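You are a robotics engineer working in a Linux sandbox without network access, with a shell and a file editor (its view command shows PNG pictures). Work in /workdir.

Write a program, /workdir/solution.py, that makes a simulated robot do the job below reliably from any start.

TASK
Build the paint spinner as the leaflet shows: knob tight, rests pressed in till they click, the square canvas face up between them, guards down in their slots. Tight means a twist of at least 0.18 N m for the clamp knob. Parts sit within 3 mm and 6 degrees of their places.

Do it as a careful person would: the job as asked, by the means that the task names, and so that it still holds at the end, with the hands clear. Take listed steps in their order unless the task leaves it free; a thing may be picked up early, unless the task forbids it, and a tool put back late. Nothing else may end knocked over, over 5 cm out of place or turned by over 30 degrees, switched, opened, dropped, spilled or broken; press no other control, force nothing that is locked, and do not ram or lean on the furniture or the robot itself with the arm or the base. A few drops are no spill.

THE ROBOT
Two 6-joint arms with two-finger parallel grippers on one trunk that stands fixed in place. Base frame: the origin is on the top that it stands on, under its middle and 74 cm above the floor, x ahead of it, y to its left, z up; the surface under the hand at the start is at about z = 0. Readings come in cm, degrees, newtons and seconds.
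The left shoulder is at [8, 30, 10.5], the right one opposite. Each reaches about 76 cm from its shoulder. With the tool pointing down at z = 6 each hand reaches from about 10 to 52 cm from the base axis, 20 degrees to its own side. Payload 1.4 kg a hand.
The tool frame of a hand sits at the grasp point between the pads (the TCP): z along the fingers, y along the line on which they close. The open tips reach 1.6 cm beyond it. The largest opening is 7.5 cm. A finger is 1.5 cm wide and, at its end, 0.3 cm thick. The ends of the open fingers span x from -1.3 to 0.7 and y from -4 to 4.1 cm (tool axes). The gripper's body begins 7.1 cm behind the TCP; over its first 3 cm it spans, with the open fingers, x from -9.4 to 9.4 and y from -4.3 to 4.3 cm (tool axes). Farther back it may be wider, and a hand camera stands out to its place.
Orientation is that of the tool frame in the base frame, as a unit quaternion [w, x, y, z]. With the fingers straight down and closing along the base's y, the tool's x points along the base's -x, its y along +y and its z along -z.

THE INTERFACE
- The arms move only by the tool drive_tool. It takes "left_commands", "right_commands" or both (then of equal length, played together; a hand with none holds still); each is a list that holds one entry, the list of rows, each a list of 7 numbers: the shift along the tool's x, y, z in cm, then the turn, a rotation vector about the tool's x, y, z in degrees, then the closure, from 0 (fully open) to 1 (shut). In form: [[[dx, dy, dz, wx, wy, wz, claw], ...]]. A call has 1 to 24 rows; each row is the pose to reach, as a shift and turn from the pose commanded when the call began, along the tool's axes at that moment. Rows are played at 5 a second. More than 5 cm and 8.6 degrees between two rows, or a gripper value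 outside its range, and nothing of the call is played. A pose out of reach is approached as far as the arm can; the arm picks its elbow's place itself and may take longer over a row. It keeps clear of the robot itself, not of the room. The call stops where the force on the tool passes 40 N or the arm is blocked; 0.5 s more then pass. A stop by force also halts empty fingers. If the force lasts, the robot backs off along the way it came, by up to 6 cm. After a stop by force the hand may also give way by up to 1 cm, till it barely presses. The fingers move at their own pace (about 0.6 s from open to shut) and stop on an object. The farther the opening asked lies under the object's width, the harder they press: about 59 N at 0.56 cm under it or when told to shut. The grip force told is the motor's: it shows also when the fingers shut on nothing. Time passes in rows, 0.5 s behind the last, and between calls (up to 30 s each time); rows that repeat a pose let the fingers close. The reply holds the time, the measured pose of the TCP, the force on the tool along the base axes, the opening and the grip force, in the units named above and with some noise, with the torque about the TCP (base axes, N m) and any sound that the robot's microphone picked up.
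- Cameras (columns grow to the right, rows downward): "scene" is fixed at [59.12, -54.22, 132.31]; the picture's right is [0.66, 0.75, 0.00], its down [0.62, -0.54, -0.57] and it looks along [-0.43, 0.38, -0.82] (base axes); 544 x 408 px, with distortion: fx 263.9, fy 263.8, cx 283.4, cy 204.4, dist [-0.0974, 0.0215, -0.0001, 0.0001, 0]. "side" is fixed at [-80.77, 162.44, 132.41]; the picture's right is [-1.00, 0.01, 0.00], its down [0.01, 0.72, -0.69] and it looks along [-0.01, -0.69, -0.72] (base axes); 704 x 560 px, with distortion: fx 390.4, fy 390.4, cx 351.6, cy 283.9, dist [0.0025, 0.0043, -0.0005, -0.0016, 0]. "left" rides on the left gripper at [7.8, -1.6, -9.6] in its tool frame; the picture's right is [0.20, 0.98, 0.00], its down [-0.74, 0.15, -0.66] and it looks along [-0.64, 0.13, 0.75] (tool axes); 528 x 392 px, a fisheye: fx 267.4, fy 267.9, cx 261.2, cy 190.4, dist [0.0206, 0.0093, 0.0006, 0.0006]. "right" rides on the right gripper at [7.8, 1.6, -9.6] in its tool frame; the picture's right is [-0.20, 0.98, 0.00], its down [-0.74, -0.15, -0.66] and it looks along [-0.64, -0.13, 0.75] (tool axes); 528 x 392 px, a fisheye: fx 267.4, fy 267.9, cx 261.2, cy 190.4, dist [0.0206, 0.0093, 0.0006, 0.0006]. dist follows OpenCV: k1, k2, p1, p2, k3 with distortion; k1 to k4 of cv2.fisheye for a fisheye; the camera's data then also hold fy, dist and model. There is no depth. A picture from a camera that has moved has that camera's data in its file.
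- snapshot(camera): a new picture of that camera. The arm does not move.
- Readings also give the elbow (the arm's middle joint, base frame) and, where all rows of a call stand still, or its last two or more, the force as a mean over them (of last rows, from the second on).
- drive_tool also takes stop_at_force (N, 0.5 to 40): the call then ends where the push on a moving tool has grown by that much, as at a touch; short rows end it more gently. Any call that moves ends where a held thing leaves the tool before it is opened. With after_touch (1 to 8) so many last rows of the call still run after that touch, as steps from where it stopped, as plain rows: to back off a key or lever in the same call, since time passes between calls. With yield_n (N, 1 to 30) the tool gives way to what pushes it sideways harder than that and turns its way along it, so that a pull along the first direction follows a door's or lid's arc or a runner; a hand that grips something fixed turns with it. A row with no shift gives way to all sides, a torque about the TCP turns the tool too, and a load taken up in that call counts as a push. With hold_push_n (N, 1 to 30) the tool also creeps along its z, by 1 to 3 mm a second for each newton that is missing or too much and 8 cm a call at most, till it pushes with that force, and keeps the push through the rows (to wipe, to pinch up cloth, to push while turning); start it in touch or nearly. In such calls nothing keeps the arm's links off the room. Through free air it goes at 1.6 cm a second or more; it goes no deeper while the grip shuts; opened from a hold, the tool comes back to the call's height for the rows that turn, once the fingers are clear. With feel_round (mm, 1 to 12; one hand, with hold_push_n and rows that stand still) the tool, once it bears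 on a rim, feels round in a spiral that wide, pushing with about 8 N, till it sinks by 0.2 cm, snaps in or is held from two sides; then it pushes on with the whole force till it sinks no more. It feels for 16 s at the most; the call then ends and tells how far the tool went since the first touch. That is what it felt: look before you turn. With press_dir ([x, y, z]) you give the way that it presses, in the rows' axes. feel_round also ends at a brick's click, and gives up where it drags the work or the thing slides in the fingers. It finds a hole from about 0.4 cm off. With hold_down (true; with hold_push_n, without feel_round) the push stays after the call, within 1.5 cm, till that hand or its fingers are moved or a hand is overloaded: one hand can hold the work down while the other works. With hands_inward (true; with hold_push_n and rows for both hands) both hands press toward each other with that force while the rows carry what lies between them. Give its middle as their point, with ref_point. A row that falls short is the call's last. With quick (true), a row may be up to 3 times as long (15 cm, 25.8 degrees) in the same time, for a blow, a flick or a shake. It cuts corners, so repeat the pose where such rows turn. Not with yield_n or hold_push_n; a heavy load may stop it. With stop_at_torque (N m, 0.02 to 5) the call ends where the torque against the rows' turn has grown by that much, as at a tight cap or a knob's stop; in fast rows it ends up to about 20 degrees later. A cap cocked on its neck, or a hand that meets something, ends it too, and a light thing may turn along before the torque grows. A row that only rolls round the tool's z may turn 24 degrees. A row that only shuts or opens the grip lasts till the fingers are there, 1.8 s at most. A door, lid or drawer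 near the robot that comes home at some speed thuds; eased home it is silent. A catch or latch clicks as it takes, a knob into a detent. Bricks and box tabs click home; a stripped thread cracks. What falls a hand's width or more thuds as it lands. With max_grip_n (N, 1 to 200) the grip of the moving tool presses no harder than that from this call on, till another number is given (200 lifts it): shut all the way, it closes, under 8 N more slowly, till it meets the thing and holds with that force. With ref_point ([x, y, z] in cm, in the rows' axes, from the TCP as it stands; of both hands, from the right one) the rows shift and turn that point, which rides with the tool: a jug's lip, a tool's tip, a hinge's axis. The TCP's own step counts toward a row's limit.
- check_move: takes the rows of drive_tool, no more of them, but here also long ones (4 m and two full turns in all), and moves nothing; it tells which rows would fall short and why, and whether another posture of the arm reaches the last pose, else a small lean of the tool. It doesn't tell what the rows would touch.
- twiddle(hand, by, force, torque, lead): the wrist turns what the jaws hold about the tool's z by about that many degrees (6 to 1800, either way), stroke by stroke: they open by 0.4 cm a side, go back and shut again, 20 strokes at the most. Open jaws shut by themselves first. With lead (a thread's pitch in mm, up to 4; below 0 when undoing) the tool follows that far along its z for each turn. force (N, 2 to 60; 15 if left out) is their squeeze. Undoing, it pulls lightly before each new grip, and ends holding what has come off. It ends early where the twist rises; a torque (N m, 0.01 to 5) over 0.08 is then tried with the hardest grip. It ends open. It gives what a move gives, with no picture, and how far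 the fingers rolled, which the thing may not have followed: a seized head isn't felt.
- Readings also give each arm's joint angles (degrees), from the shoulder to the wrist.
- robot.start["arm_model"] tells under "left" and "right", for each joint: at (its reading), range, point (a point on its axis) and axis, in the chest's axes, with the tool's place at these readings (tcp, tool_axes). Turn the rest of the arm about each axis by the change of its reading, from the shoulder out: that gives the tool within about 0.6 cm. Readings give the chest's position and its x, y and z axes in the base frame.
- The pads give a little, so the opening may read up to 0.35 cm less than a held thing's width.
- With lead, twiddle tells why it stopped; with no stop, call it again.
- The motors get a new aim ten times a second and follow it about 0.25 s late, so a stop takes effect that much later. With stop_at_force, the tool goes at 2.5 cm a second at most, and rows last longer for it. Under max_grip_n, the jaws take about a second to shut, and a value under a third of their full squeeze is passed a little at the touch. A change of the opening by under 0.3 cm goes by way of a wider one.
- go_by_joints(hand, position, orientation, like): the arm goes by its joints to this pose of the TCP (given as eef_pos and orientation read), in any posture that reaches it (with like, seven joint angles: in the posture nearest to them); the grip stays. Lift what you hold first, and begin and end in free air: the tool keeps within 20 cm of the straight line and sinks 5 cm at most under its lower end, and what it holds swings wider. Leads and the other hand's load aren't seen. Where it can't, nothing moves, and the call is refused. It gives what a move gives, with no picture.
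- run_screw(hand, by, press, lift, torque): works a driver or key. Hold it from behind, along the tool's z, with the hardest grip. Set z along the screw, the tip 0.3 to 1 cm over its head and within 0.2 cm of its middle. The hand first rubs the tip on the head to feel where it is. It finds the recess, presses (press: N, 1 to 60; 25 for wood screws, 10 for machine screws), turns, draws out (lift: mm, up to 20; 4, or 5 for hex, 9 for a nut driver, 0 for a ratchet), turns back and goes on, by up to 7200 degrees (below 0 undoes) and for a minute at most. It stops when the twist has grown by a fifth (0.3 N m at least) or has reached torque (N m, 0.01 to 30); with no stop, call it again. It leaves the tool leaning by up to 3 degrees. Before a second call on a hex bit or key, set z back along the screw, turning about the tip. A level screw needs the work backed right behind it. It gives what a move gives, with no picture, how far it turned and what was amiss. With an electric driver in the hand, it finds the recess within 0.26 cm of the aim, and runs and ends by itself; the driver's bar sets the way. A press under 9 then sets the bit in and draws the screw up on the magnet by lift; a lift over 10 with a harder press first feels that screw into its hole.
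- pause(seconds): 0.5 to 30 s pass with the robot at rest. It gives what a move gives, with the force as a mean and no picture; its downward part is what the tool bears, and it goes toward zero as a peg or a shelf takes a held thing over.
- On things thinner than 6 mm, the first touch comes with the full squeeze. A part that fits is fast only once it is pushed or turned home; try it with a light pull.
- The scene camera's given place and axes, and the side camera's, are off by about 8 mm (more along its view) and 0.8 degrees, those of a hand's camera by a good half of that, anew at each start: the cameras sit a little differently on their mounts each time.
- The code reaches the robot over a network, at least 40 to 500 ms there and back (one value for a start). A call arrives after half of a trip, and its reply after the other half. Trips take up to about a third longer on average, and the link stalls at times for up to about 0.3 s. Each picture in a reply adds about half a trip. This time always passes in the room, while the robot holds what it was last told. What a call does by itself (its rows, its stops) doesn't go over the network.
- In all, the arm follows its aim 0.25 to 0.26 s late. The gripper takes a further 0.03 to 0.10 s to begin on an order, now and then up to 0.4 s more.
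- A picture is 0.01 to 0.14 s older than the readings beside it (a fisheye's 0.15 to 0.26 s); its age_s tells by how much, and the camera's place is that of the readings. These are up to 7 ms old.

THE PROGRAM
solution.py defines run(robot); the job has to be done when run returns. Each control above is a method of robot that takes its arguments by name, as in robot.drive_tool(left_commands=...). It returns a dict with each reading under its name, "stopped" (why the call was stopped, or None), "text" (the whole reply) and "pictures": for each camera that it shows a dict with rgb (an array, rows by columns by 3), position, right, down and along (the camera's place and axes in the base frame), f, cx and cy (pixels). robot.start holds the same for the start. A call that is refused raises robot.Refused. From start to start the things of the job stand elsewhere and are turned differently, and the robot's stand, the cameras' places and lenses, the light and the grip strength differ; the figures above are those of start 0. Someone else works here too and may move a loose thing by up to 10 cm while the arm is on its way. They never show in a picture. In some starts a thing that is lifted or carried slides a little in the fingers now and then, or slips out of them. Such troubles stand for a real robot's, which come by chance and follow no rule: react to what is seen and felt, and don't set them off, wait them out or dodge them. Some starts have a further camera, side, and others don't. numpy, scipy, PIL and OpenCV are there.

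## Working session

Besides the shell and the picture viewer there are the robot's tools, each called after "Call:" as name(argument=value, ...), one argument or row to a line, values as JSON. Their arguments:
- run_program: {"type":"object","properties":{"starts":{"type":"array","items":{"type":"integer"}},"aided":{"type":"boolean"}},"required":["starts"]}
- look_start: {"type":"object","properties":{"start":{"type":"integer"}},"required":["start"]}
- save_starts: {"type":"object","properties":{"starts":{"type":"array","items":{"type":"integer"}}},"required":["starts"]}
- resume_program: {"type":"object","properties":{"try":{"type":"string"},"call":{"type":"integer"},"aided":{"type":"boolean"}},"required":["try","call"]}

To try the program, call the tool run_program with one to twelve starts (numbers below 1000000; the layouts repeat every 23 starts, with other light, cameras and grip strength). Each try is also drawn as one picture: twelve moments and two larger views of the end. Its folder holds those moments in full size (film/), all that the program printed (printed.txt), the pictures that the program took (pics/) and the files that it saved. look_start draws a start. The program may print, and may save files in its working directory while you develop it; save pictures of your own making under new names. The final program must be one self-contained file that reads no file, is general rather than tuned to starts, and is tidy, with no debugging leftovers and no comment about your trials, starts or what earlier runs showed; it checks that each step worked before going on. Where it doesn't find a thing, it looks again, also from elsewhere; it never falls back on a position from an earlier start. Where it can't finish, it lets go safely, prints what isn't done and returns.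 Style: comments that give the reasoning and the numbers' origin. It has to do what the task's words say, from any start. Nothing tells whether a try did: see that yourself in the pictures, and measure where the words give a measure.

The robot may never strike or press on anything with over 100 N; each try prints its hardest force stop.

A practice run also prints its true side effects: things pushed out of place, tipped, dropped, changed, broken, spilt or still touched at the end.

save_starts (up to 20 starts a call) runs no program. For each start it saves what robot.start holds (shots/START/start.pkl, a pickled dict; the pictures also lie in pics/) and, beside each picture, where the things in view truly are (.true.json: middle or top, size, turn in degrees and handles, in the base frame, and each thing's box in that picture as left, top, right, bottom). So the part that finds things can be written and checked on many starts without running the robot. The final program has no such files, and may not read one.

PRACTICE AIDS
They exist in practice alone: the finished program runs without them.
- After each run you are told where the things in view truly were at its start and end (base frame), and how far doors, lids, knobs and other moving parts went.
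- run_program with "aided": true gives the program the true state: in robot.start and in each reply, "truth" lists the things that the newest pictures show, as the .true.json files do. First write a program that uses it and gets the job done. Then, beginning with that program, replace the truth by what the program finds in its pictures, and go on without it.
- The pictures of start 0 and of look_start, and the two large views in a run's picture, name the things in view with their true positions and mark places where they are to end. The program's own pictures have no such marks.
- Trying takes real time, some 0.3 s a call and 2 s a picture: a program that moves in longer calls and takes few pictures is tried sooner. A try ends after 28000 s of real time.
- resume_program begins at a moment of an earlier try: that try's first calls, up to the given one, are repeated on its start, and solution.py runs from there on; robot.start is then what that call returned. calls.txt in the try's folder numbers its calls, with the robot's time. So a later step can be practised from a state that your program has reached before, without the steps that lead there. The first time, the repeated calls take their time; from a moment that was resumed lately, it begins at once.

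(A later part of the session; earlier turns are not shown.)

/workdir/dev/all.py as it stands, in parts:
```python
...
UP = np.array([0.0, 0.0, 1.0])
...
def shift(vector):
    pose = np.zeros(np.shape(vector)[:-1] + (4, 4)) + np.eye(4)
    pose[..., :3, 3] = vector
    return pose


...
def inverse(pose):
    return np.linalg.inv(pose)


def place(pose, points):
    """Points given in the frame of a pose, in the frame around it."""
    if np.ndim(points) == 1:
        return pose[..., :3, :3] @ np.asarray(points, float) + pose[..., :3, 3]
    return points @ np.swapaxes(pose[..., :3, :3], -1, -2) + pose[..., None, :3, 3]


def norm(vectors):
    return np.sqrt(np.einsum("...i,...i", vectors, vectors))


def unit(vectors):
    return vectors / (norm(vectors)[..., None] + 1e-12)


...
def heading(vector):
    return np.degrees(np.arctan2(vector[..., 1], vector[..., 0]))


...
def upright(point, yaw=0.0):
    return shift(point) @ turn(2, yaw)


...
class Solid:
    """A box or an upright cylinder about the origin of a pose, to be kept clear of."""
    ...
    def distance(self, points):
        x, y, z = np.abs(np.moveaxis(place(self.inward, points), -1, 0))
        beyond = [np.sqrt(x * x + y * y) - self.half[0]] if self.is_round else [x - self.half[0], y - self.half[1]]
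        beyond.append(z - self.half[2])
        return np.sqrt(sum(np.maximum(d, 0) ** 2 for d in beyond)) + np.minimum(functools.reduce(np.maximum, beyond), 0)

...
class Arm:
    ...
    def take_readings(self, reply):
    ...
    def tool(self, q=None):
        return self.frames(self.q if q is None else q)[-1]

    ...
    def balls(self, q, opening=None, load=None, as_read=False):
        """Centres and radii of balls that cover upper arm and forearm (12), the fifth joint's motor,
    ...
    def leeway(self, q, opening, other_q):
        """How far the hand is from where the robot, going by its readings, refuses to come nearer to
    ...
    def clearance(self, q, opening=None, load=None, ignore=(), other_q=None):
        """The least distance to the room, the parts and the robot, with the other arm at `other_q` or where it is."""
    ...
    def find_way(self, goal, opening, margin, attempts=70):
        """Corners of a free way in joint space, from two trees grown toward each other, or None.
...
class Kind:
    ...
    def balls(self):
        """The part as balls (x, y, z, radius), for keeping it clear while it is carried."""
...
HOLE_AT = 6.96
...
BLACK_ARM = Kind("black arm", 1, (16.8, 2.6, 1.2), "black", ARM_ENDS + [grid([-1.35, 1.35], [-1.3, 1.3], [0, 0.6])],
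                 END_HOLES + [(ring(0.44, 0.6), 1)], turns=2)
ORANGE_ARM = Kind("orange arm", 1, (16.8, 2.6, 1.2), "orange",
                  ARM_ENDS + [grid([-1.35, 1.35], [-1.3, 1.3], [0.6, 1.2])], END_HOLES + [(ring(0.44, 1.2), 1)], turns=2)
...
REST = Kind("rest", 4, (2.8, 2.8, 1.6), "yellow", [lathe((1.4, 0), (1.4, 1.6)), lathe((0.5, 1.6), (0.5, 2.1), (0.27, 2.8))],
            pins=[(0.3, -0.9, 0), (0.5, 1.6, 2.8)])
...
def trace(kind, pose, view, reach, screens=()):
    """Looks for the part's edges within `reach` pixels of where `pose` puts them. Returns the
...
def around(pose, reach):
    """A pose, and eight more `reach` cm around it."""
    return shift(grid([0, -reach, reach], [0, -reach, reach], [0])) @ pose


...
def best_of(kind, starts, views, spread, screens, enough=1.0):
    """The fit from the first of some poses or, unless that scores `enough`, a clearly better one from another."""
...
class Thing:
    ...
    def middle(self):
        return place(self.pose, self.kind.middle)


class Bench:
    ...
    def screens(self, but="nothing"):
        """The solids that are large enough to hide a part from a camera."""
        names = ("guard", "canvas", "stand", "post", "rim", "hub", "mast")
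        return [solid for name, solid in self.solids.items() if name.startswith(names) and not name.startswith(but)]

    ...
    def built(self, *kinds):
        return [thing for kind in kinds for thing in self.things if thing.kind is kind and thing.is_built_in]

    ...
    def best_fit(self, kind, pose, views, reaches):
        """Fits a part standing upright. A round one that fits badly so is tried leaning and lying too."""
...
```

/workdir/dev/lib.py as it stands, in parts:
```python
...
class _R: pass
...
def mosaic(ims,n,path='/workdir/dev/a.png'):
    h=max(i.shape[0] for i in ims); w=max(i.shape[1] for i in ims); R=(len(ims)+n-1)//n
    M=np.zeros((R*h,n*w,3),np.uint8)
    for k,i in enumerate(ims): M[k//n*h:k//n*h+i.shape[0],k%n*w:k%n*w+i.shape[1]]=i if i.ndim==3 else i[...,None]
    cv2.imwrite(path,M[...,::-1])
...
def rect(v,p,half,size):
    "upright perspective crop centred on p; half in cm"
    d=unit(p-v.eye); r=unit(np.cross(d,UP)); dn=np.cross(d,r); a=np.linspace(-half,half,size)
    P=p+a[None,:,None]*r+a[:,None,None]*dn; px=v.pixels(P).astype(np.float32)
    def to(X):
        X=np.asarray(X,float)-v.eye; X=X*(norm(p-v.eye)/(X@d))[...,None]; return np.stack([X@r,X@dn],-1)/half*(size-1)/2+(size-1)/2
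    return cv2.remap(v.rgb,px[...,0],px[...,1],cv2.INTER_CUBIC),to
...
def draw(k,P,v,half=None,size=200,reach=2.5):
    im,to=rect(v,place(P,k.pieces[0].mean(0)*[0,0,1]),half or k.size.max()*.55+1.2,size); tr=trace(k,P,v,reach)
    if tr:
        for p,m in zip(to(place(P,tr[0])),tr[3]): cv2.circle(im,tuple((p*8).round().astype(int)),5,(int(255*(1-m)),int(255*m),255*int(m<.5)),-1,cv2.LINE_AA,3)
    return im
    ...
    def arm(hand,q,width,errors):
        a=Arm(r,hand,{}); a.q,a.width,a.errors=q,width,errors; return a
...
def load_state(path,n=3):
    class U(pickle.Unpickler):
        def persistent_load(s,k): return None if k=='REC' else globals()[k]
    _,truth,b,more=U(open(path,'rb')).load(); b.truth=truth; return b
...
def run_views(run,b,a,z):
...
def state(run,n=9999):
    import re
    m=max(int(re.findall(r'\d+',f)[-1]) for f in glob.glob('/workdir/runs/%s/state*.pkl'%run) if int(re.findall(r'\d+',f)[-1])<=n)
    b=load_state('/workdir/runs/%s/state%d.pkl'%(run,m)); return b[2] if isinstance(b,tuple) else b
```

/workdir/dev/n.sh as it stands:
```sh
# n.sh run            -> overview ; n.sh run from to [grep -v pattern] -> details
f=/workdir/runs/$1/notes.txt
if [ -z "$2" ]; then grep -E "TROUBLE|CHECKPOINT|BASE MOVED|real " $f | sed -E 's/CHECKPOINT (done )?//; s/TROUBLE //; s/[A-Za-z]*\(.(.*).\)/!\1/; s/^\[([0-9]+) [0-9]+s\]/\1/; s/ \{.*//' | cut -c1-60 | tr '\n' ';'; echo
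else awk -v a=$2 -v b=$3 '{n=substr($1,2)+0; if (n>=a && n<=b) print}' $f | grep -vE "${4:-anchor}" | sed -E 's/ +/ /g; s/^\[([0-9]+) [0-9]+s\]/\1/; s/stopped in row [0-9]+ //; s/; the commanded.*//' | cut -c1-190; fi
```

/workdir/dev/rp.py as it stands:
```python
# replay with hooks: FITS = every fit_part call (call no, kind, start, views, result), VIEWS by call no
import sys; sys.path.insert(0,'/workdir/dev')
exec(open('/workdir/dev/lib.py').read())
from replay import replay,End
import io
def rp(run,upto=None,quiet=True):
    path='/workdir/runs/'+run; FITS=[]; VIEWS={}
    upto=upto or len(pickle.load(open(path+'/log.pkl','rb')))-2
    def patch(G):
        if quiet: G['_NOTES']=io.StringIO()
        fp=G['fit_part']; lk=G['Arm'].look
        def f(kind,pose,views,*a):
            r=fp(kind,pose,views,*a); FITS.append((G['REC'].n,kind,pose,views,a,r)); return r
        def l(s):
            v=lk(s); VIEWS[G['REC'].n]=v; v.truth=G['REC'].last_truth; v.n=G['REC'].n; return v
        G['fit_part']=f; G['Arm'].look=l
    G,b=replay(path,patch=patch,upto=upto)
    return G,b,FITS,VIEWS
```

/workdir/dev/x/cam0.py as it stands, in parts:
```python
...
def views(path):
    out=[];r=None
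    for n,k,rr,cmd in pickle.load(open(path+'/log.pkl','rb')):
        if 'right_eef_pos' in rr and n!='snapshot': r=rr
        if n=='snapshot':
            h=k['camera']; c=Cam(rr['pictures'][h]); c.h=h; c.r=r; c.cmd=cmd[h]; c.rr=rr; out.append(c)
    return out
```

```bash
cd /workdir/dev && cat > t40.py <<'EOF'
from lib import *
def cases(pat='025_*'):
  for d in sorted(glob.glob('/workdir/runs/'+pat)):
    run=d.split('/')[-1]; N=[int(l[1:].split()[0]) for l in open(d+'/notes.txt') if ' held rest' in l]
    if not N: continue
    b=state(run,N[0]); V=run_views(run,b,N[0],N[-1]); L=pickle.load(open(d+'/log.pkl','rb'))
    for n in N:
        v=V[n]; s=state(run,n); r=[x[2] for x in L[:n] if 'left_eef_pos' in x[2]][-1]
        for a in s.arms: a.take_readings(r)
        v.arm=s.left if v.arm.hand=='left' else s.right; T=r['truth']
        tb=[t for t in T if t['name']=='spinner base'][0]; W=s.base@inverse(upright([*tb['centre'][:2],0],tb['yaw']+90)); tip=v.arm.tool()[:3,3]
        R=[t for t in T if t['name']=='canvas rest' and norm(place(W,np.array(t['centre']))-tip)<3]
        if not R: continue
        c=place(W,np.array(R[0]['centre']))
        A=[(W@upright([*t['centre'][:2],6.45],t['yaw']+e),ORANGE_ARM if 'orange' in t['name'] else BLACK_ARM,t['tilt']) for t in T if 'spinner arm' in t['name'] for e in (0,180)]
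        A.sort(key=lambda a:norm(place(a[0],[7,0,2])-c))
        if len(A)<4 or A[0][2]>1 or R[0]['tilt']>7: continue
        yield run[9:],n,v,s,c,R[0]['tilt'],A
if __name__=='__main__':
  ims=[]
  for run,n,v,s,c,rt,A in cases():
    P,k,_=A[0]; other=[a for a in A if a[1] is not k][0]
    start=shift(c-.95*UP); sc=[x for x in s.screens()]+[v.arm]
    R,rs=best_of(REST,around(start,.4),[v],[.25,.25,.25,1,1,.01],sc,.6)
    scr=sc+[Solid(R@shift(REST.middle),REST.size/2+.1),Solid(P@shift(2.15*UP),[1.6,1.6,.95]),Solid(other[0]@shift(.6*UP),[8.4,1.3,.6 if k is BLACK_ARM else .5])]+[s.solids[t.name] for t in s.built(REST)][:0]
    out=''
    for spread in ([.25,.25,.04,.3,.3,5],[.3,.3,.3,.5,.5,3],[.3,.3,.3,1.5,1.5,3]):
        F,fs=best_of(k,around(P,.45),[v],spread,scr,.55)
        sight=place(R,REST.middle)-v.eye; m=place(R,.95*UP); hole=place(F,[HOLE_AT,0,1.2]); m=m+sight*(hole[2]+c[2]-7.65-m[2])/sight[2]
        e=(m-hole-(c-place(P,[HOLE_AT,0,1.2])))@P[:3,:2]; out+=' | %.2f dz%+.2f e %+.2f %+.2f'%(fs,hole[2]-7.65,*e)
    print(run,n,k.name[:2],'h%.1f t%d rs%.2f el%d'%(c[2]-9.5,rt,rs,np.degrees(np.arcsin(-unit(sight)[2]))),unit(sight)@P[:3,:2],out)
EOF
time python3 t40.py > /tmp/o.txt; wc -l /tmp/o.txt; awk 'NR%2==0' /tmp/o.txt | head -60
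```

```text
53 /tmp/o.txt
102 416 bl h0.4 t2 rs0.64 el26 [-0.37  0.82]  | 0.68 dz+0.01 e +0.08 -0.21 | 0.67 dz+0.02 e +0.08 -0.22 | 0.67 dz+0.01 e +0.08 -0.22
102 472 bl h0.6 t1 rs0.61 el31 [-0.14  0.84]  | 0.42 dz+0.01 e +0.05 -0.26 | 0.44 dz-0.25 e +0.04 -0.13 | 0.44 dz-0.12 e +0.05 -0.19
102 521 or h0.4 t1 rs0.92 el42 [-0.1   0.73]  | 0.87 dz+0.00 e +0.10 -0.00 | 0.87 dz+0.03 e +0.10 -0.02 | 0.88 dz+0.04 e +0.10 -0.03
103 596 or h0.6 t1 rs0.63 el47 [0.46 0.5 ]  | 0.96 dz+0.05 e +0.03 -0.03 | 0.98 dz+0.14 e -0.00 -0.04 | 0.97 dz+0.14 e +0.01 -0.04
104 522 bl h0.6 t2 rs0.49 el21 [-0.54  0.76]  | 0.66 dz+0.03 e +0.16 -0.41 | 0.69 dz-0.00 e +0.14 -0.39 | 0.69 dz+0.02 e +0.15 -0.40
104 571 or h0.3 t1 rs0.78 el42 [-0.03  0.73]  | 0.89 dz-0.01 e +0.04 -0.09 | 0.89 dz-0.02 e +0.04 -0.09 | 0.89 dz+0.01 e +0.05 -0.11
104 620 bl h0.9 t2 rs0.56 el27 [-0.31  0.83]  | 0.50 dz-0.05 e +0.18 -0.41 | 0.55 dz-0.13 e +0.16 -0.35 | 0.55 dz-0.10 e +0.17 -0.38
104 633 bl h0.5 t2 rs0.50 el26 [-0.31  0.84]  | 0.52 dz-0.06 e +0.06 -0.05 | 0.54 dz-0.13 e +0.03 +0.00 | 0.54 dz-0.11 e +0.04 -0.02
107 411 or h0.8 t0 rs0.95 el36 [0.12 0.8 ]  | 0.76 dz-0.05 e -0.03 -0.13 | 0.75 dz-0.11 e -0.03 -0.11 | 0.75 dz-0.13 e -0.03 -0.10
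107 460 bl h0.6 t0 rs0.85 el41 [0.46 0.59]  | 0.62 dz+0.07 e +0.04 -0.00 | 0.62 dz+0.20 e -0.09 -0.04 | 0.63 dz+0.20 e -0.08 -0.05
107 510 or h0.5 t0 rs0.58 el36 [-0.12  0.79]  | 0.56 dz-0.02 e +0.07 -0.16 | 0.58 dz-0.62 e -0.01 +0.09 | 0.67 dz-0.31 e +0.06 -0.01
107 558 bl h0.5 t1 rs0.51 el36 [-0.14  0.79]  | 0.41 dz-0.01 e +0.04 -0.31 | 0.41 dz-0.11 e +0.04 -0.29 | 0.39 dz+0.10 e +0.09 -0.37
92 566 or h0.9 t1 rs0.64 el40 [0.34 0.68]  | 0.80 dz-0.02 e -0.06 -0.14 | 0.78 dz-0.04 e -0.05 -0.13 | 0.78 dz-0.04 e -0.05 -0.14
92 583 or h0.6 t1 rs0.50 el42 [0.33 0.66]  | 0.80 dz-0.01 e -0.01 -0.00 | 0.79 dz-0.03 e -0.00 -0.00 | 0.80 dz-0.04 e -0.00 -0.01
92 633 bl h0.7 t0 rs0.63 el39 [0.51 0.58]  | 0.58 dz+0.01 e +0.07 -0.07 | 0.58 dz+0.00 e +0.05 -0.06 | 0.55 dz-0.03 e +0.04 -0.04
94 566 bl h0.6 t0 rs0.84 el47 [0.52 0.43]  | 0.81 dz-0.00 e -0.05 -0.15 | 0.81 dz+0.01 e -0.06 -0.15 | 0.82 dz+0.00 e -0.04 -0.15
94 621 or h0.8 t0 rs0.86 el47 [0.4  0.55]  | 0.92 dz+0.08 e +0.19 -0.05 | 0.95 dz+0.21 e +0.09 -0.09 | 0.95 dz+0.26 e +0.08 -0.11
95 449 or h0.6 t2 rs0.63 el26 [-0.69  0.58]  | 0.87 dz+0.01 e +0.04 +0.13 | 0.87 dz+0.06 e +0.06 +0.11 | 0.87 dz+0.06 e +0.06 +0.10
95 464 or h0.5 t2 rs0.65 el26 [-0.7   0.56]  | 0.83 dz-0.00 e +0.09 -0.14 | 0.82 dz+0.04 e +0.11 -0.15 | 0.82 dz+0.02 e +0.10 -0.14
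95 478 or h0.7 t2 rs0.69 el26 [-0.69  0.57]  | 0.87 dz-0.01 e +0.15 -0.10 | 0.88 dz+0.02 e +0.17 -0.11 | 0.87 dz+0.01 e +0.16 -0.10
95 498 or h0.9 t1 rs0.62 el25 [-0.7   0.57]  | 0.89 dz+0.00 e +0.13 -0.05 | 0.89 dz+0.07 e +0.17 -0.08 | 0.89 dz+0.05 e +0.16 -0.07
95 516 or h0.6 t4 rs0.67 el28 [-0.68  0.56]  | 0.87 dz-0.01 e -0.13 +0.10 | 0.87 dz+0.09 e -0.07 +0.05 | 0.87 dz+0.04 e -0.10 +0.08
95 562 or h0.5 t1 rs0.57 el26 [-0.53  0.73]  | 0.82 dz+0.02 e +0.07 -0.08 | 0.82 dz+0.04 e +0.08 -0.09 | 0.82 dz+0.06 e +0.09 -0.10
95 717 bl h1.1 t4 rs0.85 el28 [0.14 0.87]  | 0.64 dz+0.01 e -0.02 -0.09 | 0.65 dz-0.01 e -0.02 -0.08 | 0.66 dz-0.00 e -0.02 -0.08
99 451 bl h0.8 t0 rs0.47 el48 [0.42 0.52]  | 0.61 dz+0.02 e +0.16 +0.03 | 0.59 dz+0.10 e +0.12 +0.02 | 0.59 dz-0.01 e +0.11 +0.04
99 596 or h2.7 t1 rs0.47 el46 [0.25 0.63]  | 0.70 dz+0.00 e -0.02 +0.01 | 0.68 dz+0.14 e -0.03 -0.04 | 0.66 dz+0.09 e -0.03 -0.03
real	0m12.280s
user	0m12.314s
sys	0m0.368s
```

```bash
cd /workdir/dev && cat > t41.py <<'EOF'
from t40 import *
ims=[]
for run,n,v,s,c,rt,A in cases():
    if (run,n) not in [('104',522),('104',620),('107',558),('102',472),('95',478),('99',451)]: continue
    P,k,_=A[0]; other=[a for a in A if a[1] is not k][0]
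    start=shift(c-.95*UP); sc=[x for x in s.screens()]+[v.arm]
    R,rs=best_of(REST,around(start,.4),[v],[.25,.25,.25,1,1,.01],sc,.6)
    scr=sc+[Solid(R@shift(REST.middle),REST.size/2+.1),Solid(P@shift(2.15*UP),[1.6,1.6,.95]),Solid(other[0]@shift(.6*UP),[8.4,1.3,.6 if k is BLACK_ARM else .5])]
    F,fs=best_of(k,around(P,.45),[v],[.3,.3,.3,.5,.5,3],scr,.55)
    im,to=rect(v,place(F,[6.3,0,1.9]),3.6,400); im=(255*(im/255.)**.7).astype(np.uint8)
    for kk,Q,ss in ((k,F,scr),(REST,R,sc)):
        tr=trace(kk,Q,v,2.5,ss)
        for p,m in zip(to(place(Q,tr[0])),tr[3]): cv2.circle(im,tuple((p*8).round().astype(int)),9,(int(255*(1-m)),int(255*m),255*int(m<.5)),-1,cv2.LINE_AA,3)
    for p in to(np.array([place(F,[HOLE_AT,0,1.2]),place(R,-.9*UP)])): cv2.circle(im,tuple((p*8).round().astype(int)),12,(0,200,255),-1,cv2.LINE_AA,3)
    ims.append(im)
mosaic(ims,3)
EOF
python3 t41.py
```

```text
(no output)
```

View /workdir/dev/a.png

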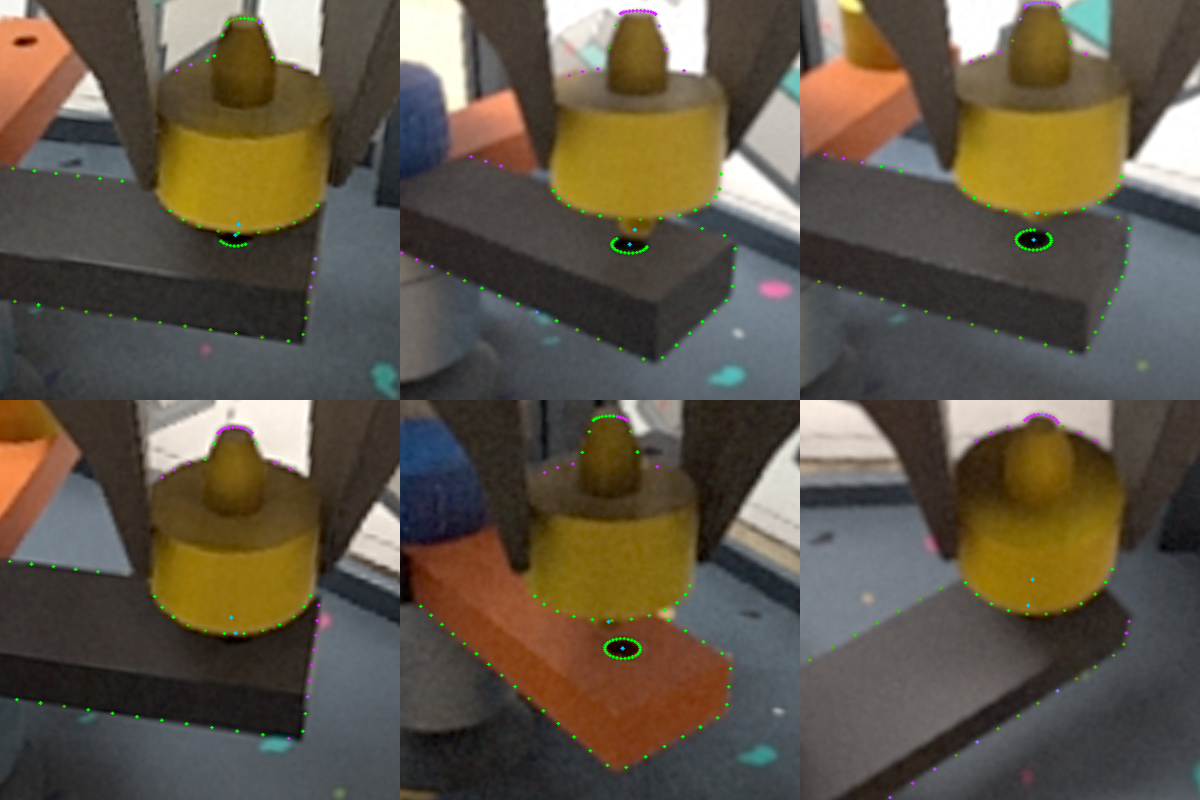

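```bash
cd /workdir/dev && cat src/50_bench.py
```

```text
# ------------------------------------------------------------ looking round

# How far (degrees) a hand's camera may tilt from its readings.
UNCALIBRATED = np.arange(-9, 10, 3)


class Thing:
    """One part, and how well its pictures fitted."""
    numbers = itertools.count(100)

    def __init__(self, kind, pose, score):
        self.kind, self.pose, self.score = kind, pose, score
        self.name = f"{kind.name} {next(self.numbers)}"
        self.is_sure = self.is_built_in = False
        self.bad_grasps, self.times_moved = [], 0

    @property
    def middle(self):
        return place(self.pose, self.kind.middle)


class Bench:
    """What is known of the bench, its walls and the things on it, and how to learn more."""

    def __init__(self, robot):
        self.robot = robot
        # Until the bench has been looked over, all that is lower than the guards counts as
        # taken, and the walls as standing just beyond where the hands start.
        self.solids = {
            "bench": Solid.spanning([-200, -200, -50], [200, 200, 0]),
            "unseen": Solid.spanning([14, -200, 0], [200, 200, 14.5]),
            "foot of mast": MAST[0], "mast": MAST[1],
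            "leaflets": Solid.spanning([53, -200, 0], [200, 200, 200])}
        self.left, self.right = self.arms = [Arm(robot, hand, self.solids) for hand in SIDE]
        self.left.other, self.right.other = self.right, self.left
        self.set_wall(self.right.tool()[1, 3] - 9)
        self.views, self.base, self.fingers = [], None, {}
        self.things, self.mistaken = [], []
        self.sightings = {arm: [] for arm in self.arms}
        self.rng = np.random.default_rng(1)

    def set_wall(self, y):
        self.wall_y = y
        self.solids["side wall"] = Solid.spanning([-200, -300, 0], [200, y, 200])
        # An idle arm is folded up over its own shoulder and turned aside, as far as the wall allows.
        for arm, swing in zip(self.arms, (25, -np.clip(1.8 * (self.right.foot[1] - y - 14), 0, 45))):
            arm.parked = np.array([swing, -25, 90, 80, 0, 0.0])

    def look(self, arm):
        self.views.append(arm.look())
        return self.views[-1]

    def raise_hands(self):
        """Straight up first, since a hand may start between two guards. The wrist's stop
        allows that height only with the tool leaning outward."""
        for arm in self.arms:
            tool = arm.tool()
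            toward = heading(tool[:3, 3] - arm.foot)
            arm.straight(shift([*tool[:2, 3], 21]) @ hand_down(heading(-tool[:3, 0]), 24, toward), 1.5)
            arm.park(0)

    def measure_hand(self, arm):
        for lean in (0, -25, 25):
            if lean:
                arm.travel(arm.parked + [0, 0, 0, -15, 0, lean])
            self.fingers[arm] = measure_fingers(self.look(arm))
            if self.fingers[arm]:
                arm.errors[MOUNT_ERROR] = self.fingers[arm][0]
                return
        raise Trouble(f"the {arm.hand} camera does not show its fingers")

    def viewpoints(self, arm):
        """Random postures that are well clear of everything and look down, with their cameras."""
        q = self.rng.uniform([-100, -35, 25, 35, -50, -114], [100, 55, 125, 86, 50, 114], (5000, 6))
        cameras = arm.tool(q) @ arm.mount()
        good = place(cameras, [0, -0.4, 0.9])[:, 2] - cameras[:, 2, 3] < -0.65
        q, cameras = q[good], cameras[good]
        good = (arm.clearance(q, 0.5) > 2.5) & (arm.tool(q)[:, 2, 3] > 11)
        return q[good], cameras[good]

    @staticmethod
    def sharpness(view, cameras, points):
        """Pixels to the cm on level ground, in the foreshortened direction; 0 where not shown."""
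        sight = cameras[..., None, :3, 3] - points
        return view.shows(points, cameras) * view.focal[0] * sight[..., 2] / norm(sight) ** 2

    def look_over(self, arm, points, wanted):
        """Takes the picture that best covers `points`, each weighed by `wanted`."""
        q, cameras = self.viewpoints(arm)
        sharp = self.sharpness(self.narrow_view[arm], cameras, points)
        gain = np.clip((sharp - 4) / 3, 0, 1) @ wanted / (1 + np.abs(q - arm.q).max(1) / 300)
        arm.travel(q[gain.argmax()], 0.5, 2)
        return self.look(arm)

    def find_base(self, arm):
        points = grid([32, 38, 44], np.arange(-34, 10, 4), [TRAY_Z])
        wanted = np.ones(len(points))
        for _ in range(8):
            view = self.look_over(arm, points, wanted)
            guess = guess_base(view, UNCALIBRATED)
            sighting = guess is not None and sight_base(view, guess, (3, 5), 9)
            if sighting:
                self.sightings[arm].append(sighting)
                return flattened(view.pose @ sighting.seen)
            wanted[view.shows(points)] *= 0.4
        raise Trouble("the spinner base is not to be seen")

    def calibrate_arm(self, arm):
        """Looks at the base from seven postures, as unlike each other as can be."""
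        is_known, sightings = self.base is not None, self.sightings[arm]
        if not is_known:
            self.base = self.find_base(arm)
        taken, sighting = [arm.q], True
        for _ in range(14):
            q, cameras = self.camera_postures(arm, self.base[:3, 3], 28, 52, width=0.6, count=40000)
            good = (self.sharpness(self.narrow_view[arm], cameras, place(self.base, MARK_POINTS)) - 3).clip(0, 3).sum(1)
            q = q[good >= min(0.85 * good.max(), *np.sort(good)[-25 if sighting else -6:])]
            unlike = norm((q[:, None] - taken) * [2, 1, 1, 1.5, 1.5, 0.7]).min(1)
            taken.append(q[(unlike - 0.15 * np.abs(q - arm.q).max(1)).argmax()])
            arm.travel(taken[-1], 0.5, 3)
            view = self.look(arm)
            guess = self.base if len(sightings) >= 3 else guess_base(view, UNCALIBRATED)
            sighting = guess is not None and sight_base(view, guess, (3, 5), 8)
            if sighting:
                sightings.append(sighting)
                self.base = calibrate(arm, self.fingers[arm], sightings, self.base, is_known)
            if len(sightings) == 7:
                break
        if len(sightings) < 4:
            raise Trouble(f"the {arm.hand} camera does not make out the base")
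        for view in self.views:
            view.update_pose()
        arm.colour_cast = measure_colour_cast([s.view for s in sightings], self.base)

    def get_ready(self):
        self.raise_hands()
        self.narrow_view = {}
        for arm in (self.right, self.left):
            self.measure_hand(arm)
            self.narrow_view[arm] = View(self.robot.start["pictures"][arm.hand], arm, arm.q)
            self.narrow_view[arm].clear = self.narrow_view[arm].clear_of_hand(0.5)

    # The room

    def find_wall(self):
        """The side wall is no nearer than the bench's wood has been seen to go."""
        ys = np.arange(self.wall_y + 8, -130, -1.0)
        wood = plan_of(self.views, "wood", np.arange(0, 55.0), ys, 0)[0]
        is_bench = ndimage.maximum_filter1d((wood > 0.6).sum(0) >= 10, 3, origin=-1)
        self.set_wall(min(self.wall_y, ys[is_bench.argmin()] + 1.5))

    def find_leaflets(self):
        """Leaflets lean back by about 30 degrees wherever the far side of the bench shows no wood.
        Their feet are in one line, where the wood gives way to paper, 18 cm before the wall."""
        xs, ys = np.arange(44, 66, 0.5), np.arange(self.wall_y, 90, 1.0)
        wood, seen = plan_of(self.views, "wood", xs, ys, 0, self.screens())
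        paper = plan_of(self.views, "white", xs, ys, 0, self.screens())[0]
        is_bare = ~ndimage.binary_opening((wood[xs > 58] > 0.5).mean(0) < 0.4, np.ones(10))
        evidence = ((wood - paper) * seen)[:, ~is_bare].sum(1)
        foot = min(xs[np.cumsum(evidence + 1).argmax()], 58)
        del self.solids["leaflets"]
        self.solids["back wall"] = Solid.spanning([foot + 17, -200, 0], [200, 200, 200])
        for number, (run,) in enumerate(ndimage.find_objects(ndimage.label(~is_bare)[0])):
            self.solids[f"leaflet {number}"] = Solid.spanning(
                [0, ys[run][0] - 2, -1], [25, ys[run][-1] + 2, 32], shift([foot - 0.5, 0, 0]) @ turn(1, 25))

    def add_base(self):
        solids = self.solids
        solids["tray"] = Solid.spanning([-BASE_HALF, -BASE_HALF, 0], [BASE_HALF, BASE_HALF, TRAY_Z], self.base)
        solids["seat"] = Solid(self.base @ shift(UP), [1.5, 1.5, SEAT_Z - 1.15], True)
        solids["pin"] = Solid(self.base @ shift(PIN_TOP / 2 * UP), [0.5, 0.5, PIN_TOP / 2], True)
        for side in range(4):
            frame = self.base @ turn(2, 90 * side)
            solids[f"rim {side}"] = Solid.spanning([11, -BASE_HALF, 0], [BASE_HALF, BASE_HALF, 2.7], frame)
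            solids[f"post {side}"] = Solid.spanning([POST_INNER, POST_INNER, 0], [BASE_HALF, BASE_HALF, POST_TOP], frame)

    def move_base(self, base):
        """The base has been shifted, and with it all that is built onto it."""
        note('BASE MOVED', untwist(inverse(self.base) @ base))
        base = flattened(base)
        for thing in [thing for thing in self.things if thing.is_built_in]:
            self.put(thing, base @ inverse(self.base) @ thing.pose)
        self.base = base
        self.add_base()

    def screens(self, but="nothing"):
        """The solids that are large enough to hide a part from a camera."""
        names = ("guard", "canvas", "stand", "post", "rim", "hub", "mast")
        return [solid for name, solid in self.solids.items() if name.startswith(names) and not name.startswith(but)]

    def cover(self, arm, count, near=None):
        """Takes pictures of the bench, or of the part of it `near` some places, till all of it has been seen twice."""
        for _ in range(count):
            points = grid(np.arange(4 if near is None else -2, 60, 3), np.arange(self.wall_y - 5, 42, 3), [0.5])
            times = np.zeros(len(points))
            for view in self.views:
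                is_hidden = np.any([solid.hides(view.eye, points) for solid in self.screens()], 0)
                times += ramp(self.sharpness(view, view.pose, points), 4, 7) * np.where(is_hidden, 0.25, 1)
            wanted = np.clip(2 - times, 0, 2) ** 2 * (norm(points - arm.foot) < norm(points - arm.other.foot) + 8)
            if near is not None:
                wanted *= cdist(points[:, :2], near[:, :2]).min(1) < 13
            if wanted.sum() < (40 if near is None else 8):
                break
            arm.other.park()
            self.look_over(arm, points, wanted)
            self.find_wall()

    def survey(self):
        self.get_ready()
        for arm in (self.right, self.left):
            arm.other.park()
            self.calibrate_arm(arm)
            self.add_base()
            self.find_wall()
            self.cover(arm, 10 if arm is self.right else 7)
        self.take_stock()

    def take_stock(self):
        self.recognise_all()
        self.find_leaflets()
        # What else lies about, such as another kit's parts, is flat and is only to be flown over.
        del self.solids["unseen"]
        self.solids["clutter"] = Solid.spanning([-200, -200, -50], [200, 200, 2.2])

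    def recognise_all(self):
        for kind in KINDS:
            self.recognise(kind)
            for guard in [guard for guard in self.loose(GUARD) if not guard.is_sure][:1]:
                self.inspect(guard)
        self.add_supports()

    def add_supports(self):
        """The guards' stand and the canvas's block are mostly hidden, but go with what they carry."""
        guards = self.loose(GUARD)
        if len(guards) == GUARD.count or guards and "stand" not in self.solids:
            middle = np.mean([guard.middle for guard in guards], 0)
            self.solids["stand"] = Solid(upright([*middle[:2], 2], heading(guards[0].pose[:3, 0])), [6.3, 7.7, 2])
        for canvas in self.loose(CANVAS):
            self.solids["pedestal"] = Solid(shift([*canvas.middle[:2], 1.6]), [3.1, 3.1, 1.6], True)

    # The parts

    def loose(self, kind):
        return [thing for thing in self.things if thing.kind is kind and not thing.is_built_in]

    def built(self, *kinds):
        return [thing for kind in kinds for thing in self.things if thing.kind is kind and thing.is_built_in]

    def put(self, thing, pose):
        """Notes where a thing is; with None, that it is no longer there."""
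        for name in [name for name in self.solids if name.startswith(thing.name)]:
            del self.solids[name]
        self.things = [other for other in self.things if other is not thing]
        if pose is not None:
            kind, thing.pose = thing.kind, pose
            self.things.append(thing)
            # A guard has round corners and play along its slot, so a finger may brush past its end.
            half = kind.size / 2 - [0.6 * (kind is GUARD and thing.is_built_in), 0, 0]
            self.solids[thing.name] = Solid(pose @ shift(kind.middle), half, kind.is_round)
            for radius, low, high in kind.pins:
                self.solids[f"{thing.name} {low}"] = Solid(
                    pose @ shift((low + high) / 2 * UP), [radius, radius, (high - low) / 2], True)

    def ground_under(self, point):
        """The height of what a small part over this point would stand on."""
        supports = [solid for name, solid in self.solids.items() if name.startswith(("board", "tray")) or " arm" in name]
        return max([0] + [round(2 * solid.half[2], 1) for solid in supports
                          if solid.distance(np.r_[point[:2], 0.6]) < 0])

    def best_fit(self, kind, pose, views, reaches):
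        """Fits a part standing upright. A round one that fits badly so is tried leaning and lying too."""
        screens, fits = self.screens(kind.name), []
        levels = kind.levels if len(kind.levels) == 1 else {0, self.ground_under(pose[:3, 3]) or 1.2}
        for level, start in itertools.product(sorted(levels), along(pose, 1.2) if kind.turns == 2 else [pose]):
            start = shift((level - pose[2, 3]) * UP) @ start
            fitted, score = fit_part(kind, start, views, [1, 1, 0.02, 0.05, 0.05, 5], reaches, screens)
            hovers = kind.is_round and abs(level - self.ground_under(fitted[:3, 3])) > 0.5
            fits.append((fitted, score - 0.15 * hovers - 0.05 * (level == 1.2 and not kind.is_round)))
        pose, score = max(fits, key=lambda fit: fit[1])
        if kind.is_round and 0.08 < score < 0.8:
            # Outside the tray, a part that is over something may lean on it.
            level = self.ground_under(pose[:3, 3])
            ground = np.r_[pose[:2, 3], level if level == TRAY_Z else 0.3 * pose[2, 3]]
            ways = grid([42, 90, 125, 180], range(0, 360, 45))[:12 if kind.reversible else 25]
            for start in kind.resting(ground, ways[:, 1], ways[:, 0]):
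                fit = fit_part(close_up(kind), start, views, [0.7, 0.7, 0.7, 20, 20, 1], reaches, screens)
                if fit[1] > score + 0.06 and place(fit[0], kind.middle)[2] > kind.middle[2] - 0.2:
                    fits.append(fit)
        pose, score = max(fits, key=lambda fit: fit[1])
        return kind.turned_over(pose) if kind.reversible and tilt(pose) > 90 else pose, score

    def views_of(self, kind, pose):
        """The pictures at hand that would show a part at this pose, best first."""
        face = place(pose, kind.pieces[0].mean(0) * UP)
        views = [view for view in self.views if view.shows(face)
                 and not any(solid.hides(view.eye, face) for solid in self.screens(kind.name))]
        return sorted(views, key=lambda view: norm(view.eye - face) / (0.2 + view.shows(place(pose, kind.pieces[0])).mean()))

    def recognise(self, kind, least=0.35):
        """Picks the parts of a kind that are still missing out of the pictures at hand, if they score at `least` so much."""
        missing = kind.count - sum(thing.kind is kind for thing in self.things)
        if not missing:
            return
        taken = [self.solids[thing.name] for thing in self.things if thing.kind.tint == kind.tint]
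        taken += [Solid(shift(point), [1.2, 1.2, 1], True) for other, point in self.mistaken if other is kind]
        found = []
        for pose in likely_places(kind, self.views, (-9, self.wall_y - 2), (66, 46), missing + (9 if kind is SPACER else 3),
                                  self.screens(kind.name), taken):
            found.append(Thing(kind, *self.best_fit(kind, pose, self.views_of(kind, pose)[:5], (5, 3, 2))))
            if sum(thing.score > 0.8 for thing in found) >= missing:
                break
        for thing in sorted(found, key=lambda thing: -thing.score):
            is_new = all(norm(thing.middle - other.middle) > 1.5 for other in self.things if other.kind is kind)
            if missing and is_new and thing.score > least:
                thing.is_sure = thing.score > 0.78 and tilt(thing.pose) < 5 and kind is not GUARD
                self.put(thing, thing.pose)
                missing -= 1
        note(kind.name, *['%.2f%s' % (t.score, '*' * (t in self.things)) for t in found])

    def camera_postures(self, arm, point, near, far, other_q=None, width=0.45, count=9000):
        """Random free postures, with their cameras, that have `point` above the fingers in the picture
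        or, with a larger `width`, beside them."""
        draw = self.rng.uniform
        tools = hand_down(draw(-180, 180, count), draw(0, 75, count), draw(-180, 180, count))
        cameras = tools @ arm.mount()
        across = draw(-width, width, count)
        in_picture = unit(np.c_[across, draw(-0.45, -0.3 + ramp(abs(across), 0.45, 1.3)), np.ones(count)])
        rays = (cameras[:, :3, :3] @ in_picture[..., None])[..., 0]
        tools[:, :3, 3] = point - rays * draw(near, far, (count, 1)) - cameras[:, :3, 3]
        q = arm.joints_for(tools)
        q = q[room_in_joints(q) > 3][:900]
        if len(q):
            q = q[arm.clearance(q, 0.5, other_q=other_q) > 2.5]
        return q, arm.tool(q) @ arm.mount()

    def would_show(self, arm, cameras, points, screens):
        """For each of a hand's camera poses, which of the points it would show."""
        is_hidden = np.any([screen.hides(cameras[:, None, :3, 3], points) for screen in screens], 0)
        return self.narrow_view[arm].shows(points, cameras) & ~is_hidden

    def look_closely(self, thing, count):
        """Close pictures of a thing from unlike sides. From straight above, the ceiling light would glare on it."""
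        kind, views = thing.kind, []
        arm = min(self.arms, key=lambda arm: norm(thing.middle - arm.foot) + 15 * SIDE[arm.hand])
        q, cameras = self.camera_postures(arm, thing.middle, 12.5 + 0.75 * kind.size[0], 28 + 0.6 * kind.size[0], arm.other.parked)
        sights = cameras[:, :3, 3] - thing.middle
        shown = self.would_show(arm, cameras, place(thing.pose, kind.balls()[:, :3]), self.screens(kind.name))
        cost = norm(sights) / 5 + np.abs(unit(sights)[:, 2] - 0.75) * 6 - 10 * shown.mean(1)
        for _ in range(count if len(q) else 0):
            best = (cost + np.abs(q - arm.q).max(1) / 150).argmin()
            cost += 3 * (unit(sights) @ unit(sights[best])).clip(0) ** 2
            arm.travel(q[best], 0.5, 3)
            views.append(self.look(arm))
        return views

    def inspect(self, thing):
        """Three close pictures settle what a thing is and how it lies."""
        kind, views = thing.kind, self.look_closely(thing, 3)
        if kind is GUARD:
            return self.measure_guards(thing, views)
        start = upright(thing.middle * [1, 1, 0], heading(thing.pose[:3, 0]))
        pose, thing.score = self.best_fit(kind, start, views, (12, 8, 5, 3, 2))
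        # Yellow parts have look-alikes: each other, and brass nuts of other kits. A bearing shows no red from its side.
        thing.is_sure = thing.score > {"yellow": 0.56, "red": 0.33}.get(kind.tint, 0.42)
        self.put(thing, pose if thing.is_sure else None)
        if not thing.is_sure:
            self.mistaken.append((kind, thing.middle))
        note('inspect', thing.name, thing.score, place(pose, kind.middle), tilt(pose))

    def measure_guards(self, first, views):
        """Close pictures of one guard show its neighbours too. Their upright ends tell where they are lengthwise."""
        self.recognise(GUARD)
        for guard in [guard for guard in self.loose(GUARD) if norm(guard.middle - first.middle) < 14]:
            pose, score = best_of(GUARD_FACE, along(guard.pose, 0.9), views, [1, 0.3, 0.05, 0.5, 0.5, 2], self.screens(guard.name))
            note('measure', guard.name, score, untwist(inverse(guard.pose) @ pose))
            guard.is_sure = score > 0.3
            self.put(guard, pose if guard.is_sure else None if guard is first else guard.pose)

    def look_again(self, near=None):
        """Takes stock anew, of the whole bench or `near` some places. Older pictures no longer count."""
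        self.views, self.mistaken = [], []
        for arm in (self.right, self.left):
            self.cover(arm, 10 if near is None else 4, near)
        # Parts that lean are hard to make out from afar, so they are not given up for that.
        for thing in [thing for thing in self.things if not thing.is_built_in and tilt(thing.pose) < 8]:
            views, screens = self.views_of(thing.kind, thing.pose)[:4], self.screens(thing.kind.name)
            if len(views) > 1 and norm(views[1].eye - thing.middle) < 40:
                if fit_part(thing.kind, thing.pose, views, [0.2, 0.2, 0.05, 0.1, 0.1, 1], (3, 2), screens)[1] < 0.4:
                    self.put(thing, None)
        self.recognise_all()

    def find(self, kind):
        """A loose part of this kind whose place is sure. One that is missing is looked for in the
        pictures at hand, then twice more all over the bench."""
        for search in range(7):
            for thing in sorted(self.loose(kind), key=lambda thing: (not thing.is_sure, -thing.score)):
                if not thing.is_sure:
                    self.inspect(thing)
                if thing.is_sure:
                    return thing
            if search in (2, 4):
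                self.look_again()
            else:
                self.recognise(kind, 0.15)
        raise Trouble(f"no {kind.name} is to be seen")
```

```bash
cd /workdir/dev && cat t38.py; sh n.sh 025_start113 240 310 | cut -c1-170 | tail -32; cat > t42.py <<'EOF'
from lib import *
b=load_state('/tmp/s113.pkl'); b=b[2] if isinstance(b,tuple) else b
for a in b.arms:
    print(a.hand,a.q,a.aim,a.caution,a.clearance(a.q),a.leeway(a.q,None,a.other.q),a.is_busy,len(a.load))
    c,r=a.balls(a.q); print(sorted([(round((s.distance(c)-r).min(),1),n) for n,s in b.solids.items()])[:4])
print([(t.name,t.middle.round(0),round(t.score,2)) for t in b.things if 'arm' in t.name])
a=b.right; t=time.time(); print(a.find_way(a.parked,None,.4,400),time.time()-t)
EOF
python3 t42.py
```

```text
from rp import *
G,b,F,V=rp('025_start113',299)
pickle.dump(None,open('/tmp/done113','wb'))
import types
class P(pickle.Pickler):
    def persistent_id(s,o):
        if type(o).__name__=='Rec': return 'REC'
        if type(o).__name__ in('Kind','Sheet'): return [k for k,v in G.items() if v is o][0]
        if isinstance(o,type) and G.get(o.__name__) is o: return o.__name__
b.sightings={}
P(open('/tmp/s113.pkl','wb')).dump((299,{},b,()))
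240 sight hub 0.55 [0.08 0.3 0.12]
242 sight hub 0.61 [-0.06 -0.07 0.16]
243 gripped 3.93 [-0.13 0. 0.18 0. 0.03 -0. ]
249 held hub 0.57 [-0.04 0.01 0.15 -0.3 0.77 -0. ] (0.21 -0.32 8.03 t1.1 y29.9) | hub 0.2,-0.3 z7.9 y0 t1
255 held hub 0.61 [ 0.04 -0.01 -0.06 0.11 0.75 0. ] (-0.01 0.10 5.91 t0.9 y30.1) | hub 0.0,0.1 z5.9 y0 t0
261 slide 2.1 (0.05 0.01 5.09 t0.3 y30.0) F0,0,0 M-0.01 w3.93 | hub 0.0,0.0 z5.1 y0 t1
263 held hub 0.59 [-0.08 0.01 0.02 0.56 2.01 -0. ] (-0.08 0.02 5.16 t2.0 y30.1) | hub -0.1,0.0 z5.1 y0 t1
264 slide -0.35 (-0.04 -0.08 2.84 t2.3 y29.9) F3,2,10 M-0.01 w3.93 | hub 0.0,0.0 z2.9 y0 t1
269 confirm hub 115 0.65 (-0.01 0.03 2.89 t0.3 y30.0) | hub 0.0,0.0 z2.9 y0 t0
269 CHECKPOINT done hub
279 inspect black arm 111 0.74 [23.87 3.14 0.6 ] 0.12
279 == black arm 111 left 0.12 [ 0.02 -0.12 -0.99] [-0.03 0.17 3.19] 0.1 None
284 sight black arm 0.81 [-0.27 -0.26 0.05]
286 sight black arm 0.79 [0.05 0.03 0.02]
287 drag F0,0,2 M0.02 w0.00 [23.41 2.9 2.25] [[23.6, 3.6, 0.6]]
288 drag F1,-4,5 M0.00 w0.00 [22.43 8.06 2.19] [[22.6, 8.0, 0.6]]
299 inspect black arm 111 0.4 [22.33 7.68 0.6 ] 0.07
299 black arm 0.20 0.11 0.27* 0.13
299 TROUBLE OutOfReach('there is no free way for the right arm')
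299 TROUBLE OutOfReach('there is no free way for the right arm')
299 TROUBLE OutOfReach('there is no free way for the right arm')
299 Traceback (most recent call last):
299 real 902 cpu 186 {'drive_tool': 330, 'snapshot': 125}
left [ 25.51 -24.7   90.05  79.75   0.7    1.  ] [ 25. -25.  90.  80.   0.   0.] 0.3 8.707416435935826 8.707416435935826 False 0
[(np.float64(9.3), 'clutter'), (np.float64(11.5), 'bench'), (np.float64(16.5), 'mast'), (np.float64(19.6), 'black arm 130')]
right [  73.7    26.77   65.97   83.89   -0.8  -113.6 ] [  73.53   26.87   65.7    83.71   -0.96 -113.55] 0.3 5.087224971768829 10.646259353157998 False 0
[(np.float64(5.1), 'guard 102'), (np.float64(5.5), 'guard 104'), (np.float64(6.5), 'guard 101'), (np.float64(9.1), 'clutter')]
[('orange arm 110', array([ 19., -12.,   1.]), np.float64(0.89)), ('black arm 130', array([-4.,  4.,  2.]), np.float64(0.27))]
[array([  73.53,   26.87,   65.7 ,   83.71,   -0.96, -113.55]), array([-45., -25.,  90.,  80.,   0.,   0.])] 0.017743825912475586
```

```bash
cd /workdir/dev && cat > t42.py <<'EOF'
from lib import *
b=load_state('/tmp/s113.pkl'); b=b[2] if isinstance(b,tuple) else b
V=b.views[-3:]; T=[t for t in pickle.load(open('/workdir/runs/025_start113/log.pkl','rb'))[288][2]['truth'] if 'black' in t['name']][0]; print(T)
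P,s=b.best_fit(BLACK_ARM,upright([22.33,7.68,0],T['yaw']),V,(12,8,5,3,2)); print(s,P[:3,3],heading(P[:3,0]))
mosaic([draw(BLACK_ARM,P,v,size=380) for v in V],3)
EOF
python3 t42.py
```

```text
{'name': 'black spinner arm', 'centre': [22.6, 8.0, 0.6], 'size': [16.8, 2.6, 1.2], 'yaw': 89.0, 'tilt': 0, 'foot_top_z': [0.0, 1.2]}
0.7069585917597769 [22.71  7.52  0.02] 88.61302017946036
```

View /workdir/dev/a.png

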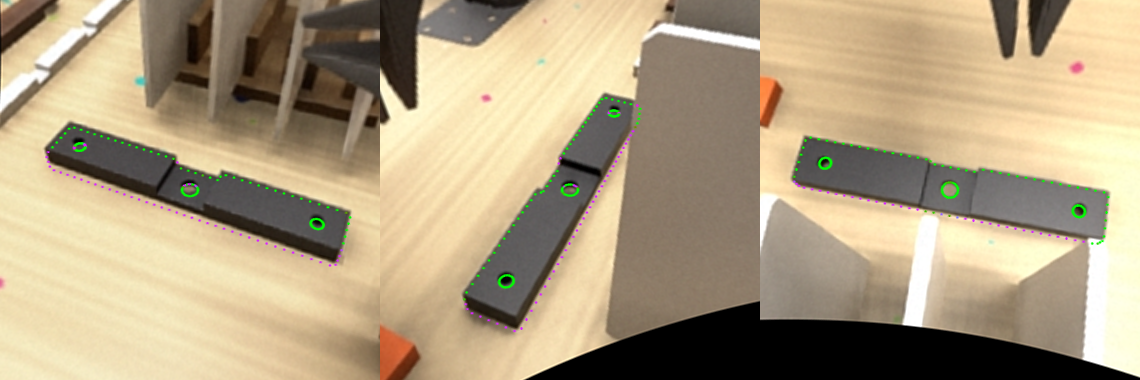

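```bash
cd /workdir/dev && cat > t42.py <<'EOF'
import pickle,glob,re,collections,numpy as np
C=collections.Counter(); F=collections.defaultdict(list)
for f in sorted(glob.glob('/workdir/runs/025_*/log.pkl')):
    for n,k,r in pickle.load(open(f,'rb')):
        if r.get('stopped'):
            t=re.sub(r'[-\d.]+|left|right','#',r['stopped']); C[t]+=1; h='left' if 'left_commands' in k else 'right'; F[t].append(r[h+'_wrist_force'][2])
for t,c in C.most_common(): print(c,np.percentile(F[t],[10,50,90]).round(),t)
EOF
python3 t42.py; grep -h -A1 ' bear ' ../runs/025_start107/notes.txt | grep ' bear ' | head -8 | cut -c1-260
```

```text
42 [2. 4. 5.] stopped in row # (# hand): it sank and bears again, or is held from two sides; the commanded pose is now the measured one
25 [-2.  2.  6.] stopped in row # (# hand): the force on the tool changed by as much as was asked; the commanded pose now lies on the row's line, as far along as the tool got
8 [-0.  1.  2.] stopped in row # (# hand): the torque grew by the amount asked; the commanded pose is now the measured one
1 [12. 12. 12.] stopped in row # (# hand): the force on the tool passed its limit at # N (the readings are from after the stop); the commanded pose is now the measured one
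1 [-0. -0. -0.] stopped in row # (# hand): the held thing # the tool; the commanded pose is now the measured one
[417 972s] bear 7 ('F0,-1,10 M0.03 w2.53', array([-0.03,  0.04, -0.19])) ('F-3,-1,4 M-0.01 w2.65', array([-0.11, -0.  , -0.33]))  | ora 0.1,-0.1 z6.5 y163 t0 | res 6.8,-2.1 z7.3 y-159 t1
[419 978s] bear 13 ('F0,-1,12 M0.08 w2.53', array([ 0.  ,  0.06, -0.22])) ('F-4,-2,8 M0.03 w2.65', array([-0.01,  0.01, -0.13]))  | ora 0.1,-0.1 z6.5 y163 t0 | res 6.8,-2.1 z6.8 y-159 t1
[420 980s] bear 0 ('F-1,1,-2 M0.01 w2.53', array([ 0.01, -0.05,  0.29])) ('F4,1,-2 M-0.01 w2.65', array([0.01, 0.05, 0.42]))  | ora 0.1,-0.1 z6.7 y163 t0 | res 6.8,-2.1 z7.1 y-159 t1
[467 1071s] bear 7 ('F1,0,10 M-0.06 w2.53', array([ 0.05,  0.02, -0.23])) ('F-1,0,4 M0.01 w2.67', array([-0.11,  0.13, -0.15]))  | ora 0.0,-0.1 z6.5 y-167 t1 | res 6.8,1.5 z6.8 y-129 t1 | res 1.7,-6.9 z7.5 y75 t1
[469 1078s] bear 13 ('F2,-1,12 M0.02 w2.53', array([ 0.06,  0.05, -0.26])) ('F-2,0,8 M-0.01 w2.67', array([ 0.  , -0.01, -0.08]))  | ora 0.1,-0.1 z6.5 y-167 t1 | res 6.8,1.5 z6.8 y-129 t1 | res 1.7,-6.8 z6.9 y75 t1
[470 1080s] bear 0 ('F1,0,-3 M0.07 w2.53', array([ 0.08, -0.06,  0.16])) ('F0,1,-2 M0.02 w2.67', array([0.1 , 0.03, 0.28]))  | ora 0.1,-0.1 z6.6 y-167 t1 | res 6.9,1.5 z7.0 y-129 t1 | res 1.8,-6.8 z7.0 y75 t1
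[517 1176s] bear 7 ('F1,-1,10 M0.01 w2.65', array([ 0.08,  0.19, -0.22])) ('F1,0,7 M-0.01 w2.65', array([-0.09,  0.01, -0.25]))  | ora 0.0,0.0 z6.3 y-63 t1 | res -3.2,6.2 z6.6 y-24 t0 | res 6.2,3.3 z6.8 y179 t2 | res 3.2,-6.2 z7.4 y176 t1
[519 1185s] bear 13 ('F-1,1,10 M-0.03 w2.65', array([ 0.12,  0.18, -0.21])) ('F1,1,8 M-0.03 w2.65', array([-0.03,  0.03, -0.12]))  | ora 0.1,-0.1 z6.4 y-63 t1 | res -3.1,6.1 z6.7 y-24 t0 | res 6.2,3.2 z6.8 y179 t1 | res 3.3,-6.2 z6.9 y176 t0
```

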